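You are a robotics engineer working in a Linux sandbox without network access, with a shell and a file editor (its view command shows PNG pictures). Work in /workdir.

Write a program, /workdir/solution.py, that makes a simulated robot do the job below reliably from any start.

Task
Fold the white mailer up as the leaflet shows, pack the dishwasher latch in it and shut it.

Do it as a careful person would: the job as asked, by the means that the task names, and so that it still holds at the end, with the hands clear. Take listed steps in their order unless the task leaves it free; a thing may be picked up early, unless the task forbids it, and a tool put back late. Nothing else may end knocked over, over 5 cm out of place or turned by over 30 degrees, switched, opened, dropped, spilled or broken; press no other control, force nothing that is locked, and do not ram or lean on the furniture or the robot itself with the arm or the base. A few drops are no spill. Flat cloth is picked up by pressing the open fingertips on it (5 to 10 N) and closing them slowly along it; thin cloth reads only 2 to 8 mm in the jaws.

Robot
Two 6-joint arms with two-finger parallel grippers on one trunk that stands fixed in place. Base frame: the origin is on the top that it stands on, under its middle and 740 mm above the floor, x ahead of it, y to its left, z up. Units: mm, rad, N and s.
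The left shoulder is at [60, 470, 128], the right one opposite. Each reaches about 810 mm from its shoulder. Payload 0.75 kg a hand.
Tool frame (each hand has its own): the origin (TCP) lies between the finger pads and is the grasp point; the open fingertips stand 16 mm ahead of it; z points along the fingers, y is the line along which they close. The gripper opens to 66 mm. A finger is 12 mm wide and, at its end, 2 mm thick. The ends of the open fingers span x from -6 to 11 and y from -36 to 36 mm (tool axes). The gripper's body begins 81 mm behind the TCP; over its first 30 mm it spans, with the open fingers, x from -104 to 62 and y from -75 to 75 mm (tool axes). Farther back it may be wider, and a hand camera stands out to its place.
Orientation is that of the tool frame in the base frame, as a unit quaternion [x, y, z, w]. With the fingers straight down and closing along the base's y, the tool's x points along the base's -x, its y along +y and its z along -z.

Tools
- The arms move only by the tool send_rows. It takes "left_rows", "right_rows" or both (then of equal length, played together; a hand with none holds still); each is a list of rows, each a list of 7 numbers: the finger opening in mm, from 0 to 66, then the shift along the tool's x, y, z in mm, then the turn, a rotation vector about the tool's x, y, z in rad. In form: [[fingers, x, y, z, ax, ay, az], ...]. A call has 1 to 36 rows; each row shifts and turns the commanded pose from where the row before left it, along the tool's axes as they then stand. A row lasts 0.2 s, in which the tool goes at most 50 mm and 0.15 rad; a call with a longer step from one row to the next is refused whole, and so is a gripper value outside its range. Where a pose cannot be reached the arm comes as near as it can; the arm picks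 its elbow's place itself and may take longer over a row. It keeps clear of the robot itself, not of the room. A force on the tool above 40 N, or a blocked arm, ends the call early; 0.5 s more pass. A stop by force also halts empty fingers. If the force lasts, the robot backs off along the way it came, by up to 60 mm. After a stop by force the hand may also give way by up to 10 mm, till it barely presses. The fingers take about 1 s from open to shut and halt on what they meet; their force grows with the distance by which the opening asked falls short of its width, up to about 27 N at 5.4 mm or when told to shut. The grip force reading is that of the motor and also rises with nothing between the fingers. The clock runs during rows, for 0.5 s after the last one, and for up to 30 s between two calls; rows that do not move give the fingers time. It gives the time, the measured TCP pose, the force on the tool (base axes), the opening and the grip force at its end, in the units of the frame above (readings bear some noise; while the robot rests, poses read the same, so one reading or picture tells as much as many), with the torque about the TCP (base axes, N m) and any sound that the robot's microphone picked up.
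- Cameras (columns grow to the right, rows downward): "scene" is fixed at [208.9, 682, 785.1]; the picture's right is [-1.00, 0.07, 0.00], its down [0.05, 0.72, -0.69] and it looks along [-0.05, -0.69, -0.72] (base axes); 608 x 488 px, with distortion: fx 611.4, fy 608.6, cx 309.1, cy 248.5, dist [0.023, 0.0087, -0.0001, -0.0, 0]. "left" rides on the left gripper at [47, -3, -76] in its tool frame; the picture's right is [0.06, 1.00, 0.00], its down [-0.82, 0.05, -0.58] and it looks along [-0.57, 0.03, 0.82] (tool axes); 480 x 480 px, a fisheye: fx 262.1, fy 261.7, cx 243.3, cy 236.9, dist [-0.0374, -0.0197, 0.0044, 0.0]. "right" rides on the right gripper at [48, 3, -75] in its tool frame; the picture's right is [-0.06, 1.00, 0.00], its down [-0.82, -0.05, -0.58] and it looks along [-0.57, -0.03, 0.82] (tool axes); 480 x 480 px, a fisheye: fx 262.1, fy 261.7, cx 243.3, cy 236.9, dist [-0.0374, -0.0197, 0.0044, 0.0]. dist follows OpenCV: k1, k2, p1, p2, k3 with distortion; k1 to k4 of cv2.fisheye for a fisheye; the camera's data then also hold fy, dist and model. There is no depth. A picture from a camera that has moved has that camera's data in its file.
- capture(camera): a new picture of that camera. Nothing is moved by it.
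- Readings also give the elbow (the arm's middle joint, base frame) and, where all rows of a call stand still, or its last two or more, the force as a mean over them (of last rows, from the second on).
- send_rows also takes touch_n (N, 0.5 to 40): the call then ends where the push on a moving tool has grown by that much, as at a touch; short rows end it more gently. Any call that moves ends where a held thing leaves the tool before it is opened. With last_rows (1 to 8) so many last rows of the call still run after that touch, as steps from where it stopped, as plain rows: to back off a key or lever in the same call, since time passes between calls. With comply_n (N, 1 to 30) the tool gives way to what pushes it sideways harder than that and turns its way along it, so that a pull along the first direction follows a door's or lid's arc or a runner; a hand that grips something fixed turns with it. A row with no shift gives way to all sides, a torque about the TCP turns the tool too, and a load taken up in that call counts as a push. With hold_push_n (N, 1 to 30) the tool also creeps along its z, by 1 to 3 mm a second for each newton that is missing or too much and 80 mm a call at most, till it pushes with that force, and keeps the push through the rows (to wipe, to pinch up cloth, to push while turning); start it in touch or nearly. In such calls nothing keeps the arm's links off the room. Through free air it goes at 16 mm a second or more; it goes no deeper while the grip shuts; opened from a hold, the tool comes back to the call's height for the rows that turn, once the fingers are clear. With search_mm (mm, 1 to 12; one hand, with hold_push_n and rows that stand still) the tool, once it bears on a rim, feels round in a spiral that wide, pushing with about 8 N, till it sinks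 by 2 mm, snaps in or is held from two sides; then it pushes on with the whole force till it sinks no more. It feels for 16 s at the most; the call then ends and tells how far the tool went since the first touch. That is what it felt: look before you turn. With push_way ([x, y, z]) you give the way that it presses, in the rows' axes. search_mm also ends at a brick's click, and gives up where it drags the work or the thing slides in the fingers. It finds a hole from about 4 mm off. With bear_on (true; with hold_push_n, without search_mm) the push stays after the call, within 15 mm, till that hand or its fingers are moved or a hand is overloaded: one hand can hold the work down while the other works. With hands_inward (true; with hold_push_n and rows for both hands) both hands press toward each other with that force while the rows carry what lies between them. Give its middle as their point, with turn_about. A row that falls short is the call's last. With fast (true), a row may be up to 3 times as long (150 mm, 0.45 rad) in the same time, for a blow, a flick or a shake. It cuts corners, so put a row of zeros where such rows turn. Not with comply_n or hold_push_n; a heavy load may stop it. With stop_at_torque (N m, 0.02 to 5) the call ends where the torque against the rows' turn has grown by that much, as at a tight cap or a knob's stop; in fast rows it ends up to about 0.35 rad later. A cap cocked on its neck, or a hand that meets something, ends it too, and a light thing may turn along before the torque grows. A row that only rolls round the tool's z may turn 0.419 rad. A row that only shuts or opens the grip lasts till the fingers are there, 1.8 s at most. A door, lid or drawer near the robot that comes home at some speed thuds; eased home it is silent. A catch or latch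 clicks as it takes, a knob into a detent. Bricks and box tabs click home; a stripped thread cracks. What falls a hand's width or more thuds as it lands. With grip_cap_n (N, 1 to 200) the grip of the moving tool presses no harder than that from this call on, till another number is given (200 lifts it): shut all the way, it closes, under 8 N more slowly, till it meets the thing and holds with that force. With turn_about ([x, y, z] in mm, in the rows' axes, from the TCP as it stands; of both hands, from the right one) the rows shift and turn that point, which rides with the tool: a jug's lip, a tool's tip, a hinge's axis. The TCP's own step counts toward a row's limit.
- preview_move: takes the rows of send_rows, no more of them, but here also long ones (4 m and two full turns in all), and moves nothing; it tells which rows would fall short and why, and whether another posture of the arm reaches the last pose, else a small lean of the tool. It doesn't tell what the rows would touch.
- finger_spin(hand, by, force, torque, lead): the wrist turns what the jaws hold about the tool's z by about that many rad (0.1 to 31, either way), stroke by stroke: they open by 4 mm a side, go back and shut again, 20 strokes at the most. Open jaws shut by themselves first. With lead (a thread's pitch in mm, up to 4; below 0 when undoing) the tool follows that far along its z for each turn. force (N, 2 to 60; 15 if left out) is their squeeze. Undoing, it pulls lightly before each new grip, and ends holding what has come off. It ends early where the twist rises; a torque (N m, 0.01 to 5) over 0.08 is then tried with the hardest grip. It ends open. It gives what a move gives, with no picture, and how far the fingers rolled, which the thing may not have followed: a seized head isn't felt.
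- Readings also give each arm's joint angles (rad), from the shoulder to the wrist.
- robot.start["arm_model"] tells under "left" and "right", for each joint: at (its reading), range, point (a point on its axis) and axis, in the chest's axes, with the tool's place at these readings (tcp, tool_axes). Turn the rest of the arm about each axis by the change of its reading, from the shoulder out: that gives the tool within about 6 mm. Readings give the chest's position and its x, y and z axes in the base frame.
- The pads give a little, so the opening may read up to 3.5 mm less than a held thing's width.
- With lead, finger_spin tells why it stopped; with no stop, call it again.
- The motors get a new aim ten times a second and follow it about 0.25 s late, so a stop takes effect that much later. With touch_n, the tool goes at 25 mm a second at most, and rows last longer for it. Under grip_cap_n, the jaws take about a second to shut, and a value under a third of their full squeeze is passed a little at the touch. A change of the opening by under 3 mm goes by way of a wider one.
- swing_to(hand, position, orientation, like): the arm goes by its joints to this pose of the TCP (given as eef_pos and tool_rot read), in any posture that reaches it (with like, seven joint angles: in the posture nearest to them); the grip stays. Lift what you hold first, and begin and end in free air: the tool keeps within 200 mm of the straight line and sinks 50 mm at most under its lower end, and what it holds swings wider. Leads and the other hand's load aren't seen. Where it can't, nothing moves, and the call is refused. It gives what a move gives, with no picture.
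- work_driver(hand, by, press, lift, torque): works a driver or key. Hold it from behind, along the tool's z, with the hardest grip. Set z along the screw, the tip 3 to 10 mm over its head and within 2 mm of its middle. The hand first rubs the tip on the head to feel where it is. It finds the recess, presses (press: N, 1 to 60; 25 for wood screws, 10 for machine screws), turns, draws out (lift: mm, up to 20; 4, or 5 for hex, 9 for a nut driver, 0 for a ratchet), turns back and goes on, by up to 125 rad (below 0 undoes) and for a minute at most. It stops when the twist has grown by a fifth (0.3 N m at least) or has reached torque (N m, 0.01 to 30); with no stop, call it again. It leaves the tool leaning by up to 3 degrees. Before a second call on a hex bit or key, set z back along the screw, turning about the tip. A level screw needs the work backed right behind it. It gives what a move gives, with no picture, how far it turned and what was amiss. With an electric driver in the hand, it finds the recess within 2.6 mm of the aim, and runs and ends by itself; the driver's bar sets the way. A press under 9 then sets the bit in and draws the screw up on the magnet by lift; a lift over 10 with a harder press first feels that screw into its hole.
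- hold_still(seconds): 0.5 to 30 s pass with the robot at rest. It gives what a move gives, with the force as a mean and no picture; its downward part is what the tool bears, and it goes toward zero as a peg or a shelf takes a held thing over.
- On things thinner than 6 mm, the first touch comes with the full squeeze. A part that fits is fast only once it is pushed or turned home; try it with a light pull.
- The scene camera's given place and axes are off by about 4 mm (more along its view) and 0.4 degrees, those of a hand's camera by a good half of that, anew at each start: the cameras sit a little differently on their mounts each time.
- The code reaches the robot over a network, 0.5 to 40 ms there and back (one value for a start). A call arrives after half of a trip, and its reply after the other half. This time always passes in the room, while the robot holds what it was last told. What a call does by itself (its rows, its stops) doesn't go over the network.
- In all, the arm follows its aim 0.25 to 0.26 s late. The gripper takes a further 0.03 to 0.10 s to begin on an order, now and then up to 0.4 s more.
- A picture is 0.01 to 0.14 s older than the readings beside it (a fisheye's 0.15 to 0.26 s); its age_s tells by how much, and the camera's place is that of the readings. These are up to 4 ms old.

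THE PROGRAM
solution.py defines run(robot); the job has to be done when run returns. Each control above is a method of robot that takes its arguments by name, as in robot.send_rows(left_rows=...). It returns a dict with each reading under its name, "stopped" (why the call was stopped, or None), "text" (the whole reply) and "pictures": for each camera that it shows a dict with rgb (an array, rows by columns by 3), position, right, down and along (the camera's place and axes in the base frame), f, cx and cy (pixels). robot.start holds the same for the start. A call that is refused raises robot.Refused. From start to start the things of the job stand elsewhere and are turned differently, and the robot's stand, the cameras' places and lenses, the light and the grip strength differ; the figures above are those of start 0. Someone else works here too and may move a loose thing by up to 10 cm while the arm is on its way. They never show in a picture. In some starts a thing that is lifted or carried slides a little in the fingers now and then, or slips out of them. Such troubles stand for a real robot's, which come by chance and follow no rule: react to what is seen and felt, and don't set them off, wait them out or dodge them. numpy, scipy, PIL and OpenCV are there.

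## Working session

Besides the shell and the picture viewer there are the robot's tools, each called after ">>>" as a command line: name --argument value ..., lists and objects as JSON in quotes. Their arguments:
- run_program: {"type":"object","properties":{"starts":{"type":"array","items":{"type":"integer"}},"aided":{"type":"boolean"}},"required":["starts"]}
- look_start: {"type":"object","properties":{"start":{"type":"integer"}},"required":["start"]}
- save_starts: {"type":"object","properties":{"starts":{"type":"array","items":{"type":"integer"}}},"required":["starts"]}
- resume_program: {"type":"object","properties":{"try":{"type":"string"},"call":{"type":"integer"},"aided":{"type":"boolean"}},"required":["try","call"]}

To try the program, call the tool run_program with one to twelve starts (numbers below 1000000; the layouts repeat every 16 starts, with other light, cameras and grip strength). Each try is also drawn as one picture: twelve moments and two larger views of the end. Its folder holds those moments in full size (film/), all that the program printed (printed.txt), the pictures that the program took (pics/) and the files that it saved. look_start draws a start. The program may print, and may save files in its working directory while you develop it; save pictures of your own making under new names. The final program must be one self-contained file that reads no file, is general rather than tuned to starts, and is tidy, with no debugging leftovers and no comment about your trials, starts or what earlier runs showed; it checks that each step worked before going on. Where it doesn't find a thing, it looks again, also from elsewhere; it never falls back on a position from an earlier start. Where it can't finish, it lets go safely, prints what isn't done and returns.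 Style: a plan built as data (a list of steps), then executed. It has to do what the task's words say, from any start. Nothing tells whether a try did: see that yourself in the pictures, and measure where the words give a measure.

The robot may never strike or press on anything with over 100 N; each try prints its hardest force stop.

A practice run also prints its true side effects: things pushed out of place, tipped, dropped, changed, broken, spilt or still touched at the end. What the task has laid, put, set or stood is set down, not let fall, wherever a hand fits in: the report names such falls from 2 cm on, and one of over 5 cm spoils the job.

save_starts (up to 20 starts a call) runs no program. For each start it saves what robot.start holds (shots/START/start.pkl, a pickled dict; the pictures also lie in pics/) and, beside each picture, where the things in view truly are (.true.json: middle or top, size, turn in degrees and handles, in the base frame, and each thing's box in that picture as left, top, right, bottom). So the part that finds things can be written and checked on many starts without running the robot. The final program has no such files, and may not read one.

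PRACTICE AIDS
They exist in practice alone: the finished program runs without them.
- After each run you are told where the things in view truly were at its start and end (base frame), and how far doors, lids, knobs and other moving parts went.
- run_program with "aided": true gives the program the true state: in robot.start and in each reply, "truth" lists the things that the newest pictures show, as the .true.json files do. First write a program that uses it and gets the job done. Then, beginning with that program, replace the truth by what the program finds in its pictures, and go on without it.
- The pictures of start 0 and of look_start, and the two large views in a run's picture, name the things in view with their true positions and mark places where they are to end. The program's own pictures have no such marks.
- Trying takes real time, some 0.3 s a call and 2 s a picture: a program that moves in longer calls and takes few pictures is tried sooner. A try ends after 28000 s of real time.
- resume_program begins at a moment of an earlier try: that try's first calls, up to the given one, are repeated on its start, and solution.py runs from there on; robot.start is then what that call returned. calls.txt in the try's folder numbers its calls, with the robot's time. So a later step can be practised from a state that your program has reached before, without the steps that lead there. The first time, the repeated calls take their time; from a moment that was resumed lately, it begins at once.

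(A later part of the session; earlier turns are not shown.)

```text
truly, at the start (base frame, mm): white mailer middle [200.0, -152.0, 2.0], turned 57.0 degrees; dishwasher latch middle [194.0, 173.0, 12.0], turned -146.0 degrees; white mailer inside top [197.0, -150.0, 3.0], turned 57.0 degrees; white mailer right inner wall middle [295.0, -4.0, 2.0], turned to 0.0 degrees (shut 90.0, open 0.0); white mailer right wall top middle [280.0, -27.0, 2.0], turned to 0.0 degrees (shut 90.0, open 0.0); white mailer right outer wall middle [264.0, -52.0, 2.0], turned to -0.0 degrees (shut 90.0, open 0.0); white mailer right front ear middle [330.0, -99.0, 2.0], turned to -0.0 degrees (shut 90.0, open 0.0); white mailer right back ear middle [194.0, -12.0, 2.0], turned to 0.0 degrees (shut 90.0, open 0.0); white mailer front wall middle [269.0, -196.0, 2.0], turned to 0.0 degrees (shut 90.0, open 0.0); white mailer left front ear middle [206.0, -292.0, 2.0], turned to -0.0 degrees (shut 90.0, open 0.0); white mailer right lid wing middle [116.0, 21.0, 2.0], turned to 0.0 degrees (shut 90.0, open 0.0); white mailer left outer wall middle [136.0, -252.0, 2.0], turned to -0.0 degrees (shut 90.0, open 0.0); white mailer left wall top middle [120.0, -276.0, 2.0], turned to 0.0 degrees (shut 90.0, open 0.0); white mailer back wall middle [131.0, -108.0, 2.0], turned to -0.0 degrees (shut 90.0, open 0.0); white mailer left inner wall middle [105.0, -300.0, 2.0], turned to 0.0 degrees (shut 90.0, open 0.0); white mailer left back ear middle [70.0, -205.0, 2.0], turned to 0.0 degrees (shut 90.0, open 0.0)
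truly, at the end (base frame, mm): white mailer right wall top middle [231.0, 42.0, 53.0], turned to 84.6 degrees (shut 90.0, open 0.0); white mailer left wall top middle [153.0, -121.0, 53.0], turned to 82.0 degrees (shut 90.0, open 0.0); white mailer right lid wing middle [227.0, 33.0, 32.0], turned to 92.8 degrees (shut 90.0, open 0.0); white mailer right outer wall middle [232.0, 44.0, 27.0], turned to 89.5 degrees (shut 90.0, open 0.0); white mailer right inner wall middle [229.0, 38.0, 28.0], turned to 94.6 degrees (shut 90.0, open 0.0); white mailer left lid wing middle [158.0, -112.0, 32.0], turned to 95.7 degrees (shut 90.0, open 0.0); white mailer left inner wall middle [154.0, -118.0, 28.0], turned to 97.1 degrees (shut 90.0, open 0.0); white mailer left outer wall middle [151.0, -124.0, 27.0], turned to 89.5 degrees (shut 90.0, open 0.0); white mailer lid middle [192.0, -40.0, 50.0], turned to 90.9 degrees (shut 90.0, open 0.0); white mailer front wall middle [244.0, -65.0, 27.0], turned to 86.3 degrees (shut 90.0, open 0.0); white mailer tuck flap middle [241.0, -63.0, 26.0], turned to 88.5 degrees (shut 90.0, open 0.0); white mailer back wall middle [141.0, -16.0, 27.0], turned to 91.5 degrees (shut 90.0, open 0.0)
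truly, parts that move: white mailer right inner wall turns from 90 (shut) to 0 (open) degrees: 0 at the start, 0 to 110.3 on the way, 94.6 at the end; white mailer right wall top turns from 90 (shut) to 0 (open) degrees: 0 at the start, 0 to 94.8 on the way, 84.6 at the end; white mailer right outer wall turns from 90 (shut) to 0 (open) degrees: -0 at the start, -0.1 to 90.4 on the way, 89.5 at the end; white mailer right front ear turns from 90 (shut) to 0 (open) degrees: -0 at the start, -27.9 to 157.3 on the way, 89.5 at the end; white mailer right back ear turns from 90 (shut) to 0 (open) degrees: 0 at the start, -4.4 to 151 on the way, 89.5 at the end; white mailer front wall turns from 90 (shut) to 0 (open) degrees: 0 at the start, 0 to 146.5 on the way, 86.3 at the end; white mailer left front ear turns from 90 (shut) to 0 (open) degrees: -0 at the start, -27.9 to 158.5 on the way, 89.5 at the end; white mailer right lid wing turns from 90 (shut) to 0 (open) degrees: 0 at the start, 0 to 155 on the way, 92.8 at the end
The latch is packed and the mailer is shut.

start 61: the program ran to its end; ended at 1109 s after 568 calls; force stops 0; side effects: none; picture: runs/073_start61/film.png
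truly, at the start (base frame, mm): white mailer middle [202.0, -15.0, 2.0], turned 125.0 degrees; dishwasher latch middle [105.0, 213.0, 12.0], turned -47.0 degrees; white mailer inside top [198.0, -18.0, 3.0], turned 125.0 degrees; white mailer left front ear middle [333.0, -63.0, 2.0], turned to -0.0 degrees (shut 90.0, open 0.0); white mailer front wall middle [269.0, 31.0, 2.0], turned to 0.0 degrees (shut 90.0, open 0.0); white mailer left outer wall middle [270.0, -113.0, 2.0], turned to -0.0 degrees (shut 90.0, open 0.0); white mailer left wall top middle [286.0, -137.0, 2.0], turned to 0.0 degrees (shut 90.0, open 0.0); white mailer left inner wall middle [302.0, -160.0, 2.0], turned to 0.0 degrees (shut 90.0, open 0.0); white mailer left back ear middle [201.0, -156.0, 2.0], turned to 0.0 degrees (shut 90.0, open 0.0); white mailer back wall middle [134.0, -62.0, 2.0], turned to -0.0 degrees (shut 90.0, open 0.0); white mailer right front ear middle [203.0, 125.0, 2.0], turned to -0.0 degrees (shut 90.0, open 0.0); white mailer right outer wall middle [134.0, 82.0, 2.0], turned to -0.0 degrees (shut 90.0, open 0.0); white mailer right wall top middle [117.0, 106.0, 2.0], turned to 0.0 degrees (shut 90.0, open 0.0); white mailer right back ear middle [70.0, 33.0, 2.0], turned to 0.0 degrees (shut 90.0, open 0.0); white mailer left lid wing middle [124.0, -192.0, 2.0], turned to 0.0 degrees (shut 90.0, open 0.0); white mailer lid middle [68.0, -108.0, 2.0], turned to -0.0 degrees (shut 90.0, open 0.0)
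truly, at the end (base frame, mm): white mailer right wall top middle [229.0, 47.0, 53.0], turned to 82.1 degrees (shut 90.0, open 0.0); white mailer left wall top middle [153.0, -116.0, 53.0], turned to 82.1 degrees (shut 90.0, open 0.0); white mailer right lid wing middle [225.0, 39.0, 32.0], turned to 92.8 degrees (shut 90.0, open 0.0); white mailer right outer wall middle [230.0, 50.0, 27.0], turned to 89.5 degrees (shut 90.0, open 0.0); white mailer right inner wall middle [227.0, 44.0, 28.0], turned to 97.0 degrees (shut 90.0, open 0.0); white mailer left lid wing middle [157.0, -107.0, 32.0], turned to 94.9 degrees (shut 90.0, open 0.0); white mailer left inner wall middle [154.0, -113.0, 28.0], turned to 97.0 degrees (shut 90.0, open 0.0); white mailer left outer wall middle [151.0, -119.0, 27.0], turned to 89.5 degrees (shut 90.0, open 0.0); white mailer lid middle [190.0, -34.0, 50.0], turned to 91.1 degrees (shut 90.0, open 0.0); white mailer front wall middle [243.0, -59.0, 27.0], turned to 87.4 degrees (shut 90.0, open 0.0); white mailer tuck flap middle [240.0, -57.0, 26.0], turned to 88.3 degrees (shut 90.0, open 0.0); white mailer back wall middle [140.0, -11.0, 27.0], turned to 91.3 degrees (shut 90.0, open 0.0)
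truly, parts that move: white mailer left front ear turns from 90 (shut) to 0 (open) degrees: -0 at the start, -25.4 to 161.5 on the way, 89.5 at the end; white mailer front wall turns from 90 (shut) to 0 (open) degrees: 0 at the start, 0 to 145.3 on the way, 87.4 at the end; white mailer left outer wall turns from 90 (shut) to 0 (open) degrees: -0 at the start, -0 to 90 on the way, 89.5 at the end; white mailer left wall top turns from 90 (shut) to 0 (open) degrees: 0 at the start, 0 to 103 on the way, 82.1 at the end; white mailer left inner wall turns from 90 (shut) to 0 (open) degrees: 0 at the start, 0 to 107.3 on the way, 97 at the end; white mailer left back ear turns from 90 (shut) to 0 (open) degrees: 0 at the start, -1.4 to 150.4 on the way, 89.5 at the end; white mailer back wall turns from 90 (shut) to 0 (open) degrees: -0 at the start, -0 to 91.5 on the way, 91.3 at the end; white mailer right front ear turns from 90 (shut) to 0 (open) degrees: -0 at the start, -25.4 to 160 on the way, 89.5 at the end
Trying to roll the right wall over: the outer panel rests at 50 degrees.
The latch is packed and the mailer is shut.

start 62: the program ran to its end; ended at 1073 s after 535 calls; force stops 0; side effects: none; picture: runs/073_start62/film.png
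truly, at the start (base frame, mm): white mailer middle [275.0, -146.0, 2.0], turned 82.0 degrees; dishwasher latch middle [162.0, 182.0, 12.0], turned -111.0 degrees; white mailer inside top [271.0, -145.0, 3.0], turned 82.0 degrees; white mailer right inner wall middle [299.0, 29.0, 2.0], turned to 0.0 degrees (shut 90.0, open 0.0); white mailer right wall top middle [295.0, 1.0, 2.0], turned to 0.0 degrees (shut 90.0, open 0.0); white mailer right front ear middle [370.0, -43.0, 2.0], turned to -0.0 degrees (shut 90.0, open 0.0); white mailer right outer wall middle [291.0, -28.0, 2.0], turned to -0.0 degrees (shut 90.0, open 0.0); white mailer left front ear middle [339.0, -270.0, 2.0], turned to -0.0 degrees (shut 90.0, open 0.0); white mailer right back ear middle [210.0, -21.0, 2.0], turned to 0.0 degrees (shut 90.0, open 0.0); white mailer front wall middle [356.0, -157.0, 2.0], turned to -0.0 degrees (shut 90.0, open 0.0); white mailer left outer wall middle [259.0, -264.0, 2.0], turned to -0.0 degrees (shut 90.0, open 0.0); white mailer left wall top middle [255.0, -292.0, 2.0], turned to 0.0 degrees (shut 90.0, open 0.0); white mailer left inner wall middle [251.0, -320.0, 2.0], turned to 0.0 degrees (shut 90.0, open 0.0); white mailer left back ear middle [179.0, -248.0, 2.0], turned to 0.0 degrees (shut 90.0, open 0.0); white mailer back wall middle [193.0, -135.0, 2.0], turned to -0.0 degrees (shut 90.0, open 0.0); white mailer right lid wing middle [126.0, -24.0, 2.0], turned to 0.0 degrees (shut 90.0, open 0.0)
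truly, at the end (base frame, mm): white mailer inside top [188.0, -31.0, 3.0], turned 66.0 degrees; white mailer right wall top middle [228.0, 50.0, 53.0], turned to 87.4 degrees (shut 90.0, open 0.0); white mailer left wall top middle [155.0, -115.0, 53.0], turned to 82.2 degrees (shut 90.0, open 0.0); white mailer right lid wing middle [225.0, 42.0, 32.0], turned to 91.3 degrees (shut 90.0, open 0.0); white mailer right outer wall middle [230.0, 53.0, 27.0], turned to 89.4 degrees (shut 90.0, open 0.0); white mailer right inner wall middle [227.0, 47.0, 28.0], turned to 91.8 degrees (shut 90.0, open 0.0); white mailer left lid wing middle [159.0, -106.0, 32.0], turned to 94.3 degrees (shut 90.0, open 0.0); white mailer left inner wall middle [156.0, -111.0, 28.0], turned to 96.9 degrees (shut 90.0, open 0.0); white mailer left outer wall middle [153.0, -118.0, 27.0], turned to 89.5 degrees (shut 90.0, open 0.0); white mailer lid middle [191.0, -32.0, 50.0], turned to 90.9 degrees (shut 90.0, open 0.0); white mailer front wall middle [244.0, -56.0, 27.0], turned to 87.1 degrees (shut 90.0, open 0.0); white mailer tuck flap middle [241.0, -54.0, 26.0], turned to 88.5 degrees (shut 90.0, open 0.0); white mailer back wall middle [141.0, -9.0, 27.0], turned to 91.5 degrees (shut 90.0, open 0.0)
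truly, parts that move: white mailer right inner wall turns from 90 (shut) to 0 (open) degrees: 0 at the start, 0 to 109 on the way, 91.8 at the end; white mailer right wall top turns from 90 (shut) to 0 (open) degrees: 0 at the start, 0 to 101.3 on the way, 87.4 at the end; white mailer right front ear turns from 90 (shut) to 0 (open) degrees: -0 at the start, -20.8 to 158.5 on the way, 89.5 at the end; white mailer right outer wall turns from 90 (shut) to 0 (open) degrees: -0 at the start, -0.1 to 90.8 on the way, 89.4 at the end; white mailer left front ear turns from 90 (shut) to 0 (open) degrees: -0 at the start, -20.8 to 160.4 on the way, 89.5 at the end; white mailer right back ear turns from 90 (shut) to 0 (open) degrees: 0 at the start, -5.4 to 150.6 on the way, 89.5 at the end; white mailer front wall turns from 90 (shut) to 0 (open) degrees: -0 at the start, -0 to 143.6 on the way, 87.1 at the end; white mailer left outer wall turns from 90 (shut) to 0 (open) degrees: -0 at the start, -0 to 90.5 on the way, 89.5 at the end
The latch is packed and the mailer is shut.

start 63: the program ran to its end; ended at 1011 s after 508 calls; force stops 0; side effects: none; picture: runs/073_start63/film.png
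truly, at the start (base frame, mm): white mailer middle [192.0, -152.0, 2.0], turned 104.0 degrees; dishwasher latch middle [102.0, 274.0, 12.0], turned 56.0 degrees; white mailer inside top [188.0, -153.0, 3.0], turned 104.0 degrees; white mailer right front ear middle [242.0, -21.0, 2.0], turned to -0.0 degrees (shut 90.0, open 0.0); white mailer right inner wall middle [149.0, 19.0, 2.0], turned to 0.0 degrees (shut 90.0, open 0.0); white mailer right wall top middle [156.0, -8.0, 2.0], turned to 0.0 degrees (shut 90.0, open 0.0); white mailer right outer wall middle [163.0, -36.0, 2.0], turned to -0.0 degrees (shut 90.0, open 0.0); white mailer left front ear middle [298.0, -244.0, 2.0], turned to -0.0 degrees (shut 90.0, open 0.0); white mailer left inner wall middle [234.0, -323.0, 2.0], turned to 0.0 degrees (shut 90.0, open 0.0); white mailer front wall middle [271.0, -132.0, 2.0], turned to 0.0 degrees (shut 90.0, open 0.0); white mailer left wall top middle [227.0, -295.0, 2.0], turned to 0.0 degrees (shut 90.0, open 0.0); white mailer left outer wall middle [220.0, -267.0, 2.0], turned to -0.0 degrees (shut 90.0, open 0.0); white mailer right back ear middle [86.0, -60.0, 2.0], turned to 0.0 degrees (shut 90.0, open 0.0); white mailer back wall middle [112.0, -172.0, 2.0], turned to -0.0 degrees (shut 90.0, open 0.0); white mailer left back ear middle [141.0, -283.0, 2.0], turned to 0.0 degrees (shut 90.0, open 0.0); white mailer right lid wing middle [8.0, -94.0, 2.0], turned to 0.0 degrees (shut 90.0, open 0.0)
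truly, at the end (base frame, mm): white mailer inside top [184.0, -33.0, 3.0], turned 64.0 degrees; white mailer right wall top middle [227.0, 47.0, 53.0], turned to 82.6 degrees (shut 90.0, open 0.0); white mailer left wall top middle [148.0, -115.0, 53.0], turned to 82.8 degrees (shut 90.0, open 0.0); white mailer right lid wing middle [224.0, 38.0, 32.0], turned to 92.5 degrees (shut 90.0, open 0.0); white mailer right outer wall middle [229.0, 50.0, 27.0], turned to 89.5 degrees (shut 90.0, open 0.0); white mailer right inner wall middle [225.0, 43.0, 28.0], turned to 96.6 degrees (shut 90.0, open 0.0); white mailer left lid wing middle [153.0, -106.0, 32.0], turned to 97.6 degrees (shut 90.0, open 0.0); white mailer left inner wall middle [149.0, -112.0, 28.0], turned to 96.4 degrees (shut 90.0, open 0.0); white mailer lid middle [187.0, -34.0, 50.0], turned to 90.9 degrees (shut 90.0, open 0.0); white mailer left outer wall middle [146.0, -118.0, 27.0], turned to 89.5 degrees (shut 90.0, open 0.0); white mailer front wall middle [240.0, -60.0, 27.0], turned to 86.2 degrees (shut 90.0, open 0.0); white mailer tuck flap middle [236.0, -58.0, 26.0], turned to 88.5 degrees (shut 90.0, open 0.0); white mailer back wall middle [137.0, -10.0, 27.0], turned to 91.5 degrees (shut 90.0, open 0.0)
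truly, parts that move: white mailer right front ear turns from 90 (shut) to 0 (open) degrees: -0 at the start, -27.8 to 155.4 on the way, 89.5 at the end; white mailer right inner wall turns from 90 (shut) to 0 (open) degrees: 0 at the start, 0 to 109 on the way, 96.6 at the end; white mailer right wall top turns from 90 (shut) to 0 (open) degrees: 0 at the start, 0 to 102.2 on the way, 82.6 at the end; white mailer right outer wall turns from 90 (shut) to 0 (open) degrees: -0 at the start, -0.1 to 90.5 on the way, 89.5 at the end; white mailer left front ear turns from 90 (shut) to 0 (open) degrees: -0 at the start, -27.8 to 159.3 on the way, 89.5 at the end; white mailer left inner wall turns from 90 (shut) to 0 (open) degrees: 0 at the start, 0 to 108.8 on the way, 96.4 at the end; white mailer front wall turns from 90 (shut) to 0 (open) degrees: 0 at the start, 0 to 146.1 on the way, 86.2 at the end; white mailer left wall top turns from 90 (shut) to 0 (open) degrees: 0 at the start, 0 to 98.1 on the way, 82.8 at the end
The latch is packed and the mailer is shut.
```

```bash
cd /workdir; ls; wc -l src/*; cat mk.sh; cat l.sh rl.sh; ls runs | tail -30
```

```text
__pycache__
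clr.py
coll.py
core.py
d.sh
dev.py
dry.py
dry2.py
fit0.py
gather.py
geo.py
job.py
kin.py
l.sh
lf.sh
lg.sh
lk.py
ll.sh
mk.sh
model.py
mont.py
pics
rl.sh
runs
shots
solution.py
src
stages.py
start0
t1.py
t10.py
t11.py
t12.py
t13.py
t14.py
t15.py
t16.py
t17.py
t18.py
t19.py
t2.py
t20.py
t21.py
t3.py
t4.py
t5.py
t6.py
t7.sh
t8.py
t9.py
tmp
vt.py
   95 src/dv.py
  347 src/p1.py
  307 src/p2.py
  176 src/p2b.py
  692 src/p3.py
 1617 total
#!/bin/bash
# mk.sh final | mk.sh TRUTH(0/1) STOP_AT [RESUME state file, @ = start number]
cd /workdir
cat src/p1.py src/p2.py src/p2b.py src/p3.py > solution.py
[ "$1" = final ] && exit
r=None; [ -n "$3" ] && r="'/workdir/$3'" && python3 -c "
import pickle,glob
print('resume at',[(f.split('/')[-2],pickle.load(open(f,'rb'))['call']) for f in sorted(glob.glob($r.replace('@','*')))])"
echo "TRUTH=$1; STOP_AT=${2:-99}; RESUME=$r" >> solution.py; cat src/dv.py >> solution.py
#!/bin/bash
# l.sh RUNGLOB [regex to keep]
for d in /workdir/runs/$1; do echo "=== $(basename $d)"; grep -E "${2:-.}" $d/log.txt | cut -c1-${3:-200}; done
#!/bin/bash
# rl.sh GLOB SIDE(+/-) [from-regex]: log with only that side's panels
o='-'; [ "$2" = - ] && o='\+'
for d in /workdir/runs/$1; do echo "=== $(basename $d)"; sed -n "/${3:-.}/,\$p" $d/log.txt | sed -E "s/ (FE$o|BE$o|W.|L|Tk|[TIO]$o)-?[0-9]+//g; s/; the commanded.*//" | cut -c1-140; done
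069_start27
069_start28
069_start29
069_start31
070_start28
071_start17
072_start32
072_start33
072_start34
072_start35
072_start37
072_start38
072_start39
072_start40
072_start41
072_start43
072_start44
072_start47
073_start48
073_start49
073_start51
073_start53
073_start54
073_start55
073_start56
073_start58
073_start59
073_start61
073_start62
073_start63
```

```bash
cd /workdir; cat src/p1*
```

```text
"""Fold the white mailer, pack the dishwasher latch in it and shut it.

Lengths are mm, forces N and angles degrees (joint angles rad). The hand cameras find the
mailer, calibrate the arms on it and check every step. PLAN, at the end, lists the steps.
"""
import re
from collections import namedtuple
from contextlib import suppress

import cv2
import numpy as np
from scipy.optimize import least_squares
from scipy.spatial.distance import cdist
from scipy.spatial.transform import Rotation


class Failed(Exception):
    """A step did not do what it should."""


def require(condition, trouble):
    if not condition:
        raise Failed(trouble)


# ---------------------------------------------------------------- geometry

def heading(deg):
    return np.array([np.cos(np.radians(deg)), np.sin(np.radians(deg))])


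def rot(vector):
    return cv2.Rodrigues(np.asarray(vector, float))[0]


def rotvec(matrix):
    return Rotation.from_matrix(matrix).as_rotvec()


def Rx(deg):
    return rot([np.radians(deg), 0, 0])


def Ry(deg):
    return rot([0, np.radians(deg), 0])


def Rz(deg):
    return rot([0, 0, np.radians(deg)])


def tool(tilt, azimuth, roll):
    """Fingers leaning by tilt from straight down toward azimuth; at roll 0 they close level."""
    return Rz(azimuth) @ Ry(180 - tilt) @ Rz(roll)


# ---------------------------------------------------------------- arms

SIDE, OTHER = {'left': 1, 'right': -1}, {'left': 'right', 'right': 'left'}
UPPER_ARM, FOREARM, HAND, ELBOW_BEND = 305.9, 300.0, 200.0, 0.1961
LIMITS = np.array([[-3.05, 3.05], [-1.81, 1.22], [0.04, 3.10], [-3.05, 3.05], [-1.83, 2.19], [-3.05, 3.05]])
JOINT_GIVE = np.radians([0.14, 0.14, 0.25, 0.6, 0.6, 1.0])  # per N m
TIP = np.array([2.5, 0, 16])  # between the fingertips, in tool axes
OPEN, FULL_GRIP = 66, 200
ASIDE = (0.45, -0.05, 1.45)  # shoulder and elbow joints that hold the hand high and out of the way
POLE = np.array([(-0.27 * z, 0, z) for z in range(0, 500, 25)])  # the robot's trunk


def shoulder(hand):
    return np.array([60., 470 * SIDE[hand], 128])


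def chain(hand, q):
    """TCP, tool axes, and a point on each joint's axis with that axis."""
    s = -SIDE[hand]
    base = shoulder(hand)
    R0 = rot([0, 0, s * q[0]])
    elbow = base + R0 @ rot([0, q[1] + ELBOW_BEND, 0])[:, 2] * UPPER_ARM
    R2 = R0 @ rot([0, q[1] + q[2], 0])
    wrist = elbow + R2[:, 2] * FOREARM
    R3 = R2 @ rot([0, 0, s * q[3]])
    R5 = R3 @ rot([0, q[4], 0]) @ rot([0, 0, s * q[5]])
    points = np.array([base, base, elbow, wrist, wrist, wrist])
    axes = np.array([[0, 0, s], R0[:, 1], R0[:, 1], s * R2[:, 2], R3[:, 1], s * R5[:, 2]])
    return wrist + R5[:, 2] * HAND, R5, points, axes


def forward(hand, q):
    return chain(hand, q)[:2]


def inverse(hand, p, R):
    """The postures that put the TCP at p with the axes R."""
    s = -SIDE[hand]
    w = p - R[:, 2] * HAND - shoulder(hand)
    cosine = (w @ w - UPPER_ARM ** 2 - FOREARM ** 2) / (2 * UPPER_ARM * FOREARM)
    if abs(cosine) > 1:
        return []
    bend, azimuth = np.arccos(cosine), np.arctan2(w[1], w[0])
    lean = np.arctan2(np.hypot(w[0], w[1]), w[2]) - np.arctan2(FOREARM * np.sin(bend), UPPER_ARM + FOREARM * cosine)
    W = (rot([0, 0, azimuth]) @ rot([0, lean + bend, 0])).T @ R
    postures = [np.array([s * azimuth, lean - ELBOW_BEND, bend + ELBOW_BEND, s * np.arctan2(k * W[1, 2], k * W[0, 2]),
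                          k * np.arccos(np.clip(W[2, 2], -1, 1)), s * np.arctan2(k * W[2, 1], -k * W[2, 0])])
                for k in (1, -1)]
    return [q for q in postures if leeway(q) >= 0]


def leeway(q):
    return min((q - LIMITS[:, 0]).min(), (LIMITS[:, 1] - q).min())


def nearest(postures, q):
    return min(postures, key=lambda other: abs(other - q).sum())


def slack(hand, q):
    """How far each joint sags under the arm's weight, and how far it sticks by friction."""
    _, R, points, axes = chain(hand, q)
    masses = [(0.8, points[1:3].mean(0), 1), (0.8, points[2:4].mean(0), 3), (0.9, points[3] + R @ [-10, 0, 70], 5)]
    load = np.zeros(6)
    for mass, centre, last in masses:
        arm = centre - points
        load += (np.arange(6) <= last) * mass * 9.8e-3 * (axes[:, 1] * arm[:, 0] - axes[:, 0] * arm[:, 1])
    sag = np.array([0, 0.11, -0.4, 0, 0, 0]) + [0, 0.135, 0.265, 0.75, 0.5, 0] * load
    return np.radians(sag), np.radians([0.28, 0.16 + 0.072 * abs(load[1]), 0.48, 0.17, 0.13, 0.25])


def hull(hand, q, gap):
    """Centres and radii of balls that enclose the hand and the forearm."""
    p, R, points, _ = chain(hand, q)
    half = [(2, gap / 2 + 2, 10, 8), (2, gap / 2 + 8, -15, 17), (2, gap / 2 + 16, -48, 27), (-5, 45, -88, 35)]
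    balls = np.array(half + [(x, -y, z, r) for x, y, z, r in half]
                     + [(-75, 0, -110, 48), (47, 0, -88, 30), (0, 0, -130, 42)])
    return np.vstack([p + balls[:, :3] @ R.T, np.linspace(points[2], points[3], 6)]), np.r_[balls[:, 3], [45] * 6]


def legs(hand, start, end):
    """The swing between two postures, cut into legs that stay near a straight line."""
    track = np.array([forward(hand, q)[0] for q in np.linspace(start, end, 9)])
    bulge = np.linalg.norm(track - np.linspace(track[0], track[-1], 9), axis=1).max()
    if bulge < 170 and track[:, 2].min() > track[[0, -1], 2].min() - 40:
        return [end]
    middle = start + 0.45 * (end - start)
    return legs(hand, start, middle) + legs(hand, middle, end)


class Pose:
    """The tool point `at` lies at p, the tool has the axes R and pushes with `push`."""

    def __init__(self, p, R, gap=0, push=(0, 0, 0), at=TIP):
        self.p, self.R, self.gap = np.array(p, float), R, gap
        self.push, self.at = np.array(push, float), np.array(at, float)

    @property
    def tcp(self):
        return self.p - self.R @ self.at

    def but(self, **changes):
        return Pose(**{**vars(self), **changes})

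    def shifted(self, x=0, y=0, z=0):
        return self.but(p=self.p + [x, y, z])

    def pressing(self, force):
        return self.but(push=(0, 0, -force))

    def turned(self, R):
        return Pose(R @ self.p, R @ self.R, self.gap, R @ self.push, self.at)

    def mirrored(self):
        S = np.diag([1., -1, 1])
        return Pose(S @ self.p, S @ self.R @ S, self.gap, S @ self.push, S @ self.at)

    def toward(self, goal, share):
        start = self.tcp + self.R @ goal.at
        return Pose(start + (goal.p - start) * share, self.R @ rot(rotvec(self.R.T @ goal.R) * share),
                    self.gap + (goal.gap - self.gap) * share, self.push + (goal.push - self.push) * share, goal.at)


def finger(R, direction, gap):
    """The tip of that finger which lies toward the direction, in tool axes."""
    return TIP + [0, np.sign(R[:, 1] @ direction) * gap / 2, 0]


class Arm:
    """Turns wanted poses into commands that allow for sag, friction, load and the joints' offsets."""

    def __init__(self, hand, reply):
        self.hand = hand
        self.offsets = np.zeros(6)  # true minus read joint angles
        self.mount = np.zeros(6)  # true minus given place and turn of the camera
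        self.read(reply)
        self.grip = OPEN if self.gap > 60 else max(0., self.gap)
        self.stay()

    def read(self, reply):
        q = np.delete(reply[self.hand + '_joint angles'], 2)
        R = Rotation.from_quat(reply[self.hand + '_tool_rot']).as_matrix()
        same = nearest(inverse(self.hand, np.array(reply[self.hand + '_eef_pos']), R) or [q], q)
        self.q = (q + same) / 2 if abs(same - q).max() < 0.004 else q
        self.gap = reply[self.hand + '_finger_gap']

    def stay(self):
        """Aim at where the arm is; gives the joint command that keeps it there."""
        p, R = forward(self.hand, self.q + self.offsets)
        return self.aim(Pose(p + R @ TIP, R, self.grip), self.q, np.zeros(6))

    def aim(self, pose, q, drag, wind=0):
        sag, stick = slack(self.hand, q)
        joints = q - sag + stick * drag + wind
        self.pose, self.wanted, self.drag, self.wind = pose, q, drag, wind
        self.command = forward(self.hand, joints)
        return joints

    def row(self, pose):
        postures = inverse(self.hand, pose.tcp, pose.R)
        require(postures, f'the {self.hand} hand cannot reach')
        q = nearest(postures, self.wanted) - self.offsets
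        require(abs(q - self.wanted).max() < 1, f'the {self.hand} wrist is at its limit')
        _, _, points, axes = chain(self.hand, q)
        wind = np.cross(axes, pose.p - points) @ pose.push / 1000 * JOINT_GIVE
        drag = np.clip(self.drag + (q + wind - self.wanted - self.wind) / np.radians(0.08), -1, 1)
        p, R = self.command
        self.aim(pose, q, drag, wind)
        if abs(pose.gap - self.grip) > 3.1 or pose.gap in (0, OPEN):  # smaller changes would open the jaws first
            self.grip = float(np.clip(pose.gap, 0, OPEN))
        return [self.grip, *(R.T @ (self.command[0] - p)).tolist(), *rotvec(R.T @ self.command[1]).tolist()]

    def posture(self, path):
        """The posture for the path's first pose from which the rest is followed best, or None."""
        def merit(q):
            worst, twist = leeway(q), abs(q[3])
            for a, b in zip(path, path[1:]):
                for pose in (a.toward(b, share) for share in (0.25, 0.5, 0.75, 1)):
                    q, before = nearest(inverse(self.hand, pose.tcp, pose.R) or [q + 9], q), q
                    if abs(q - before).max() > 1.3:
                        return -1
                    worst = min(worst, leeway(q))
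            return min(worst, 0.25) - 0.01 * twist
        return max(inverse(self.hand, path[0].tcp, path[0].R), key=merit, default=None)

    def miss(self):
        """Where the tool point is, less where it should be."""
        p, R = forward(self.hand, self.q + self.offsets)
        return p + R @ self.pose.at - self.pose.p


class Arms:
    """Both arms, moved through poses in the base frame."""

    def __init__(self, robot):
        self.robot = robot
        self.arm = {hand: Arm(hand, robot.start) for hand in SIDE}
        self.clicks = 0

    def call(self, control, **arguments):
        try:
            reply = getattr(self.robot, control)(**arguments)
        except self.robot.Refused as refusal:
            raise Failed(f'{control} was refused: {refusal}')
        for arm in self.arm.values():
            arm.read(reply)
        self.clicks += str(reply.get('heard')).count('click')
        return reply

    def wait(self, seconds):
        self.call('hold_still', seconds=seconds)

    def limit_grip(self, hand, force):
        self.call('send_rows', grip_cap_n=force, **{hand + '_rows': [[self.arm[hand].grip, 0, 0, 0, 0, 0, 0]]})

    def move(self, speed=120, **paths):
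        """Each hand follows its list of poses in straight legs, in step with the other."""
        steps = {hand: [] for hand in paths}
        last = {hand: self.arm[hand].pose for hand in paths}
        for i in range(max(map(len, paths.values()))):
            legs = {hand: (last[hand], path[min(i, len(path) - 1)]) for hand, path in paths.items()}
            need = max(max(np.linalg.norm(b.tcp - a.tcp) / (0.2 * speed), abs(b.gap - a.gap) / 14,
                           np.linalg.norm(rotvec(a.R.T @ b.R)) / min(0.11, 0.002 * speed),
                           np.linalg.norm(b.push - a.push) / 4) for a, b in legs.values())
            count = max(1, int(np.ceil(need - 1e-6)))
            for hand, (a, b) in legs.items():
                steps[hand] += [a.toward(b, (k + 1) / count) for k in range(count)]
                last[hand] = b
        total = len(next(iter(steps.values())))
        for i in range(0, total, 36):
            idle = {hand: [arm.pose] for hand, arm in self.arm.items() if hand not in paths}
            rows = {hand + '_rows': [self.arm[hand].row(pose) for pose in poses[i:i + 36]]
                    for hand, poses in steps.items()}
            reply = self.call('send_rows', **rows)
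            stop, short = reply['stopped'], re.search(r'out of reach.*short by ([\d.]+) mm', reply['text'])
            if stop or short:
                # A flap that brushes both fingers counts as a held thing, so that stop is no failure.
                require(not stop or 'left the tool' in stop, f'the move was stopped: {stop}')
                require(not short or float(short[1]) < 8, 'a pose is out of reach')
                self.settle()
                if idle:
                    self.move(**idle)
                row = re.search(r'row (\d+)', stop or short[0])
                done = i + max(1, int(row[1]) - bool(stop) if row else 1)
                if done < total:
                    self.move(speed, **{hand: poses[done:] for hand, poses in steps.items()})
                return

    def settle(self):
        """After a stop the robot's commanded poses are unknown: set them anew, where the hands are."""
        for hand, arm in self.arm.items():
            self.send_joints(hand, arm.stay())

    def swing(self, hand, path, obstacles):
        """By the joints to the path's first pose, in a posture that suits the rest of it."""
        arm, goal = self.arm[hand], path[0]
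        q = arm.posture(path)
        require(q is not None, f'the {hand} hand cannot reach')
        q = q - arm.offsets
        route = self.route(hand, q, obstacles)
        stations = [arm.q] + [station for a, b in zip(route, route[1:]) for station in legs(hand, a, b)]
        for station in stations[1:-1]:
            self.send_joints(hand, station - slack(hand, station)[0])
        self.send_joints(hand, arm.aim(goal.but(gap=arm.pose.gap), q, np.sign(q - stations[-2])))
        if goal.gap != arm.pose.gap:
            self.move(**{hand: [goal]})

    def route(self, hand, goal, obstacles):
        """The postures on the clearest way to the goal: straight, or by way of the arm drawn up or aside."""
        arm, other = self.arm[hand], self.arm[OTHER[hand]]
        centres, radii = hull(other.hand, other.q + other.offsets, other.gap)
        centres, radii = np.vstack([centres, POLE, obstacles]), np.r_[radii, [25] * len(POLE), [4] * len(obstacles)]

        def clearance(route):
            balls = [hull(hand, q + arm.offsets, arm.gap) for a, b in zip(route, route[1:])
                     for q in np.linspace(a, b, 12)[1:]][:-1]
            return min(min((cdist(own, centres) - size[:, None] - radii).min(), (own[:, 2] - size).min())
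                       for own, size in balls)

        def detours(q):
            return [[], [np.maximum(q - [0, 0.22, 0, 0, 0, 0], LIMITS[:, 0])], [np.r_[ASIDE, q[3:]]]]

        routes = [[arm.q, *first, *second, goal] for first in detours(arm.q) for second in detours(goal)]
        if clearance(routes[0]) > 20:
            return routes[0]
        return max(routes, key=lambda route: min(clearance(route), 20) - 2 * len(route))

    def send_joints(self, hand, joints):
        p, R = forward(hand, joints)
        self.call('swing_to', hand=hand, position=p.tolist(), orientation=Rotation.from_matrix(R).as_quat().tolist(),
                  like=np.insert(joints, 2, 0).tolist())
```

```bash
cd /workdir; sed -n 1,350p src/p3.py
```

```text
# ---------------------------------------------------------------- looking and handling

EYE = (47, 0, -76)  # the camera, in tool axes
SIGHT = np.array([-0.2, 0, 0.98])  # a line of sight that passes clear of the fingers
# tilt, azimuth from the arm's own heading, roll and distance, for the left hand
CALIBRATION_VIEWS = [(0, 0, 0, 310), (20, 0, 45, 310), (40, -45, 90, 230), (40, -45, 135, 230), (55, -45, 90, 310),
                     (55, -45, 0, 310), (55, -45, -45, 310), (55, -45, -90, 310), (20, -45, -135, 230),
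                     (0, -90, -90, 310)]
SECOND_VIEWS = [(55, 0, 90, 310), (40, -15, 135, 230), (40, -45, 90, 230), (55, -45, 0, 310), (20, -45, -135, 230)]
# tilt, azimuth and distance of the left hand's views between the steps, the best first
LOOKOUTS = [(36, -125, 400), (40, -110, 390), (46, -95, 380), (52, -80, 370), (58, -70, 380)]


def view(target, R, distance):
    return Pose(target - distance * R @ SIGHT, R, OPEN, at=EYE)


def in_reach(hand, pose):
    return any(leeway(q) > 0.1 and q[2] > 0.45 for q in inverse(hand, pose.tcp, pose.R))


class Job:
    """What is known of the scene, and moves in the mailer's frame.

    Steps are written for the + side, whose 'near' hand is the left one; with side -1 they are mirrored.
    """

    def __init__(self, robot):
        self.robot, self.arms = robot, Arms(robot)
        self.place = self.latch = self.edge = None
        self.shape, self.expected, self.side = {}, {}, 1
        self.series, self.places, self.last_shots = [], [], []

    def hand(self, role):
        return 'left' if (role == 'near') == (self.side > 0) else 'right'

    def name(self, panel):
        """The panel's full name; one that comes in a pair is taken on the near side."""
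        return panel if panel in PANELS else panel + ('+' if self.side > 0 else '-')

    def angle(self, panel):
        return self.shape.get(self.name(panel), 0)

    def folded(self, folds):
        """The present shape with these folds at their usual angles."""
        return {**self.shape, **{self.name(panel): fold.usual for panel, fold in folds.items()}}

    def lies_at(self, place, tolerance):
        return np.all(abs(np.subtract(self.place, place)) < tolerance)

    def world(self, pose, place=None):
        origin, axes = frame(place or self.place)
        return (pose if self.side > 0 else pose.mirrored()).turned(axes).shifted(*origin)

    def go(self, speed=120, **paths):
        self.arms.move(speed, **{self.hand(role): list(map(self.world, path)) for role, path in paths.items()})

    def swing_hand(self, hand, path):
        obstacles = [mailer_points(self.place, shape) for shape in (self.shape, self.expected) if self.place]
        self.arms.swing(hand, path, np.vstack([np.zeros((0, 3)), *obstacles]))

    def stand_aside(self, hand):
        self.swing_hand(hand, [Pose([260, 400 * SIDE[hand], 260], tool(0, 0, 0), OPEN)])

    def swing(self, **paths):
        for role, path in paths.items():
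            self.swing_hand(self.hand(role), list(map(self.world, path)))

    def carry(self, speed, goal, **poses):
        """Take the mailer to the goal with the hands at these poses on it."""
        way = [Place(*np.add(self.place, np.subtract(goal, self.place) * share)) for share in (0.25, 0.5, 0.75, 1)]
        self.arms.move(speed, **{self.hand(role): [self.world(pose, place) for place in way]
                                 for role, pose in poses.items()})
        self.place = goal

    def hold_down(self, role, pose, force=25):
        """From just above, touch the mailer and press on it."""
        self.go(**{role: [pose.shifted(z=12)]})
        self.go(30, **{role: [pose.pressing(2), pose.pressing(force)]})
        arm = self.arms.arm[self.hand(role)]
        require(abs(arm.miss()[2]) < 9 and arm.pose.push.any(), 'the holding hand missed its spot')

    def gap(self, role):
        return self.arms.arm[self.hand(role)].gap

    def shots(self, *hands):
        self.arms.wait(0.5)
        return [Shot(self.arms.arm[hand], self.robot.capture(camera=hand)['pictures'][hand]) for hand in hands]

    def to_lookouts(self, skip=0):
        for hand in (self.hand('near'), self.hand('far')):
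            target = np.array([self.place.x - 20, self.place.y, 25])
            views = [view(target, tool(tilt, SIDE[hand] * azimuth, SIDE[hand] * -135), distance)
                     for tilt, azimuth, distance in LOOKOUTS]
            views = [pose for pose in views if in_reach(hand, pose)]
            require(views, f'the {hand} hand has no view of the mailer')
            self.swing_hand(hand, [views[skip % len(views)]])

    def look(self, folds=None):
        """Measure the mailer's place and shape and check the folds; if anything is amiss, look from elsewhere."""
        before, troubles = self.shape, ['the mailer is not seen']
        for attempt in range(3):
            self.to_lookouts(attempt)
            self.last_shots = self.shots(*SIDE)
            found = track(self.last_shots, self.edge, self.place, self.expected, before)
            if found:
                self.place, self.shape = found
                troubles = [f'the {panel} panel rests at {self.angle(panel):.0f} degrees'
                            for panel, fold in (folds or {}).items() if not fold.least < self.angle(panel) < fold.most]
            if not troubles:
                break
        self.expected = self.shape
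        require(not troubles, ', '.join(troubles))

    def back_off(self):
        """Let go of whatever is held and draw both hands out along their fingers."""
        self.arms.settle()
        for hand, arm in self.arms.arm.items():
            self.arms.limit_grip(hand, FULL_GRIP)
            if arm.pose.p[2] < 170:
                free = arm.pose.but(gap=min(OPEN, arm.gap + 14) if arm.gap > 0.7 else 0)
                out = free.shifted(*(-70 * free.R[:, 2]))
                self.arms.move(60, **{hand: [free, out, out.shifted(z=max(0, 110 - out.p[2]))]})


# ---------------------------------------------------------------- finding the things

def calibration_series(job, views):
    """Sight the flat blank from many postures of each arm, and calibrate the arms on it."""
    for hand, s in SIDE.items():
        job.stand_aside(OTHER[hand])
        for tilt, azimuth, roll, distance in views:
            origin, axes = frame(job.place)
            target = origin - 20 * axes[:, 0]
            x, y, _ = target - shoulder(hand)
            pose = view(target, tool(tilt, np.degrees(np.arctan2(y, x)) + s * azimuth, s * roll), distance)
            if in_reach(hand, pose):
                try:
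                    job.swing_hand(hand, [pose])
                except Failed:
                    job.arms.settle()
                    continue
                add_sightings(job, job.shots(hand))
    job.to_lookouts()
    misfits = add_sightings(job, job.shots(*SIDE))
    require(len(misfits) and (misfits > 7).sum() < 3, 'the pictures of the blank disagree')


def add_sightings(job, shots):
    misfits = np.array([])
    for shot in shots:
        known = sum(sighting.shot.arm is shot.arm for sighting in sum(job.series, []))
        sighting = sight_blank(shot, [job.place] + [search_blank(shot)[1]] * (known < 3))
        if sighting:
            job.series[-1].append(sighting)
            job.places, misfits = calibrate(job.arms.arm, job.series, job.places)
            job.place = job.places[-1]
    return misfits


def survey(job, attempt):
    """Pictures of the whole table from high up; each attempt looks from elsewhere."""
    x, y, tilt = [(240, 230, -15), (300, 150, -25), (200, 320, -5)][attempt % 3]
    for hand, s in SIDE.items():
        job.swing_hand(hand, [Pose([x, y * s, 310], tool(tilt, 0, 0), OPEN)])
    return job.shots(*SIDE)


def find_mailer(job):
    for attempt in range(3):
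        shots = survey(job, attempt)
        share, job.place = max(map(search_blank, shots))
        if share > 0.4:
            break
    require(share > 0.4, 'the blank is not seen')
    job.series, job.places = [[]], [job.place]
    add_sightings(job, shots)
    calibration_series(job, CALIBRATION_VIEWS)
    shots += [sighting.shot for sighting in job.series[0][-2:]]
    for attempt in range(1, 3):
        job.edge = table_edge(shots)
        if job.edge:
            break
        shots += survey(job, attempt)
    require(job.edge, 'no edge of the table is in reach')
    job.latch = max(map(search_latch, shots))[1]


LATCH_SPOT = Place(90, 290, -45)


def over_latch(place, z, gap):
    return Pose([place.x, place.y, z], tool(0, place.yaw, 0), gap)


def latch_in_box(job):
    return max(search_latch(shot, job.place, 25)[0] for shot in job.last_shots) > 0.38


def latch_on_table(job, shots, near=None):
    """Where the latch lies beside the mailer, whose shaded walls may look as dark; None if it is not seen."""
    share, seen = max(search_latch(shot, near, ignored=shot.covered(job.place, job.shape) if job.shape else 0)
                      for shot in shots)
    return seen if share > 0.42 else None


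def latch_still_there(job):
    """Looks down at the latch and notes where it is now."""
    last, job.latch = job.latch, latch_on_table(job, job.shots('left'), job.latch)
    return job.latch and np.hypot(job.latch.x - last.x, job.latch.y - last.y) < 15


def hover_over_latch(job):
    """Bring the left hand close over the latch, wherever that now lies on the table."""
    for attempt in range(8):
        if not job.latch:
            job.latch = latch_on_table(job, survey(job, attempt))
        else:
            job.swing_hand('left', [over_latch(job.latch, 110, OPEN), over_latch(job.latch, 9, OPEN)])
            if latch_still_there(job):
                last = job.latch
                job.arms.move(80, left=[over_latch(last, 45, OPEN)])
                if latch_still_there(job):
                    return
                job.arms.move(left=[over_latch(last, 110, OPEN)])
    raise Failed('the latch is not seen')


def fetch_latch(job):
    """Pick the latch up and carry it, low over the table, to a spot that is clear of the mailer."""
    hover_over_latch(job)
    job.arms.move(60, left=[over_latch(job.latch, z, OPEN) for z in (35, 9)])
    job.arms.move(left=[over_latch(job.latch, 9, 0)])
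    job.arms.move(60, left=[over_latch(job.latch, 22, 0)])
    require_latch_held(job)
    job.arms.move(80, left=[over_latch(LATCH_SPOT, 22, 0)])
    require_latch_held(job)


def require_latch_held(job):
    require(33 < job.arms.arm['left'].gap < 45, 'the latch is not in the fingers')


# ---------------------------------------------------------------- the steps

def put_latch_aside(job):
    """The hands work low over the table in front, so the latch has to lie farther back."""
    if job.latch.x < 110 and job.latch.y > 190:
        return
    fetch_latch(job)
    job.arms.move(30, left=[over_latch(LATCH_SPOT, 9, 0)])
    require_latch_held(job)
    job.latch = LATCH_SPOT
    job.arms.move(80, left=[over_latch(LATCH_SPOT, z, OPEN) for z in (9, 110)])


def slide_to_edge(job):
    """Both hands press on the blank and slide it till the front wall overhangs the table's edge."""
    shift = np.clip(-130 - job.place.y, 0, 55)  # keeps the right hand away from its own shoulder
    tip = Pose([30, 110, 4], tool(15, -90, -90))
    tips = dict(near=tip.shifted(y=shift), far=tip.mirrored().shifted(y=shift))

    def both(z=0, force=0):
        return {role: [pose.shifted(z=z).pressing(force)] for role, pose in tips.items()}

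    goal = Place(job.edge - np.interp(job.edge, [260, 410], [58, 88]), -165, 0)
    job.swing(**both(70))
    job.go(80, **both(6))
    job.go(30, **both(force=8))
    beyond = Place(*np.add(goal, 0.1 * np.subtract(goal, job.place)))  # the tips slip a little on the card
    job.carry(40, beyond, **{role: pose.pressing(8) for role, pose in tips.items()})
    job.go(30, **both(4))
    job.go(**both(70))
    job.place = goal
    job.look()
    require(job.lies_at(goal, (10, 30, 7)), 'the blank did not come along')


def refine_calibration(job):
    job.series, job.places = [job.series[0], []], [job.places[0], job.place]
    calibration_series(job, SECOND_VIEWS)


def fold_front(job):
    """One hand holds the base down, a finger of the other goes under the overhang and lifts it."""
    def under(angle, reach=42, force=0, tilt=35):
        R = tool(tilt, 180, 90)
        x, z = [56.5, 1.5] + reach * heading(angle) - 1.5 * heading(angle + 90)
        fx, fz = force * heading(angle + 90)
        return Pose([x, 25, z], R, 36, [fx, 0, fz], finger(R, [1, 0, 0], 36))

    holder = Pose([-22, -48, 4], tool(25, 42, 180), OPEN)
    job.swing(far=[holder.shifted(z=86), holder], near=[under(50, 95, tilt=25), under(-15, 62, tilt=46), under(90)])
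    job.hold_down('far', holder)
    job.go(near=[under(12, 64, tilt=42)])
    job.go(40, near=[under(-12, 62, tilt=46), under(-18, 43, tilt=46)])
    job.go(60, near=[under(0, force=2, tilt=46), under(15, force=5, tilt=46), under(30, force=6, tilt=45),
                     *(under(angle, force=7) for angle in range(50, 146, 15)), under(148, force=10)])
    job.arms.wait(25)
    job.go(60, near=[under(angle) for angle in range(140, 60, -15)])
    job.go(near=[under(55, 70), under(65, 100, tilt=20)],
           far=[holder.shifted(z=6), holder.shifted(z=86), holder.shifted(-38, -152, 116)])


def front_grip(angle, reach=36, gap=0):
    """Astride the front wall, which stands at this angle, with the TCP `reach` up from its hinge."""
    x, z = [56.5, 1.5] + reach * heading(angle)
    return Pose([x, 22, z], tool(90 - angle, 180, 90), gap, at=(0, 0, 0))


def side_grip(reach=36, gap=0, x=19):
    """Astride the finished side wall."""
    return Pose([x, 90, reach + 4], tool(0, -90, -90), gap, at=(0, 0, 0))


def rolled(pose, angle, y, rise):
    """The pose turned about a line on the table that runs along x."""
    return pose.shifted(y=-y).turned(Rx(angle)).shifted(y=y, z=rise)


def move_mailer(job, goal, by, inset=55):
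    """Carry the mailer by a standing wall to where both hands reach what comes next."""
    grip = side_grip if by == 'side' else lambda *a: front_grip(job.angle('front'), *a)
    goal = Place(*goal)._replace(x=min(goal[0], job.edge - inset))
    job.stand_aside(job.hand('far'))
    job.swing_hand(job.hand('near'), [job.world(grip(110, 38)), job.world(grip()), job.world(grip(), goal)])
    job.go(near=[grip(36, 38)])
    job.go(near=[grip()])
    job.go(40, near=[grip().shifted(z=8)])
    job.carry(80, goal, near=grip().shifted(z=8))
    job.go(30, near=[grip()])
    job.go(near=[grip(36, 38), grip(110, 38)])
    job.look()
    require(job.lies_at(goal, (15, 15, 7)), 'the mailer did not come along')


def fold_back(job):
    """With the blank tilted by its front wall, a finger goes under the lid and folds the back wall up."""
    def under(angle, force=0, y=None):
        gap, y = np.interp(angle, [20, 80], [OPEN, 36]), y or np.interp(angle, [40, 100], [90, 72])
        R = tool(58, -90, -90) @ Rz(-np.clip(angle, 0, 90))
        c, s = heading(angle)
        up = np.array([s, 0, c])
        slope = np.tan(np.arcsin(heading(58)[0] * max(c, 0)))  # of the finger's flank, which meets the wing's edge
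        return Pose([-56.5 - 112 * c, y, 1.5 + 112 * s] - up * (1.5 + (123 - y) * slope), R, gap, force * up,
                    finger(R, -up, gap))

    def low(y, z):
```

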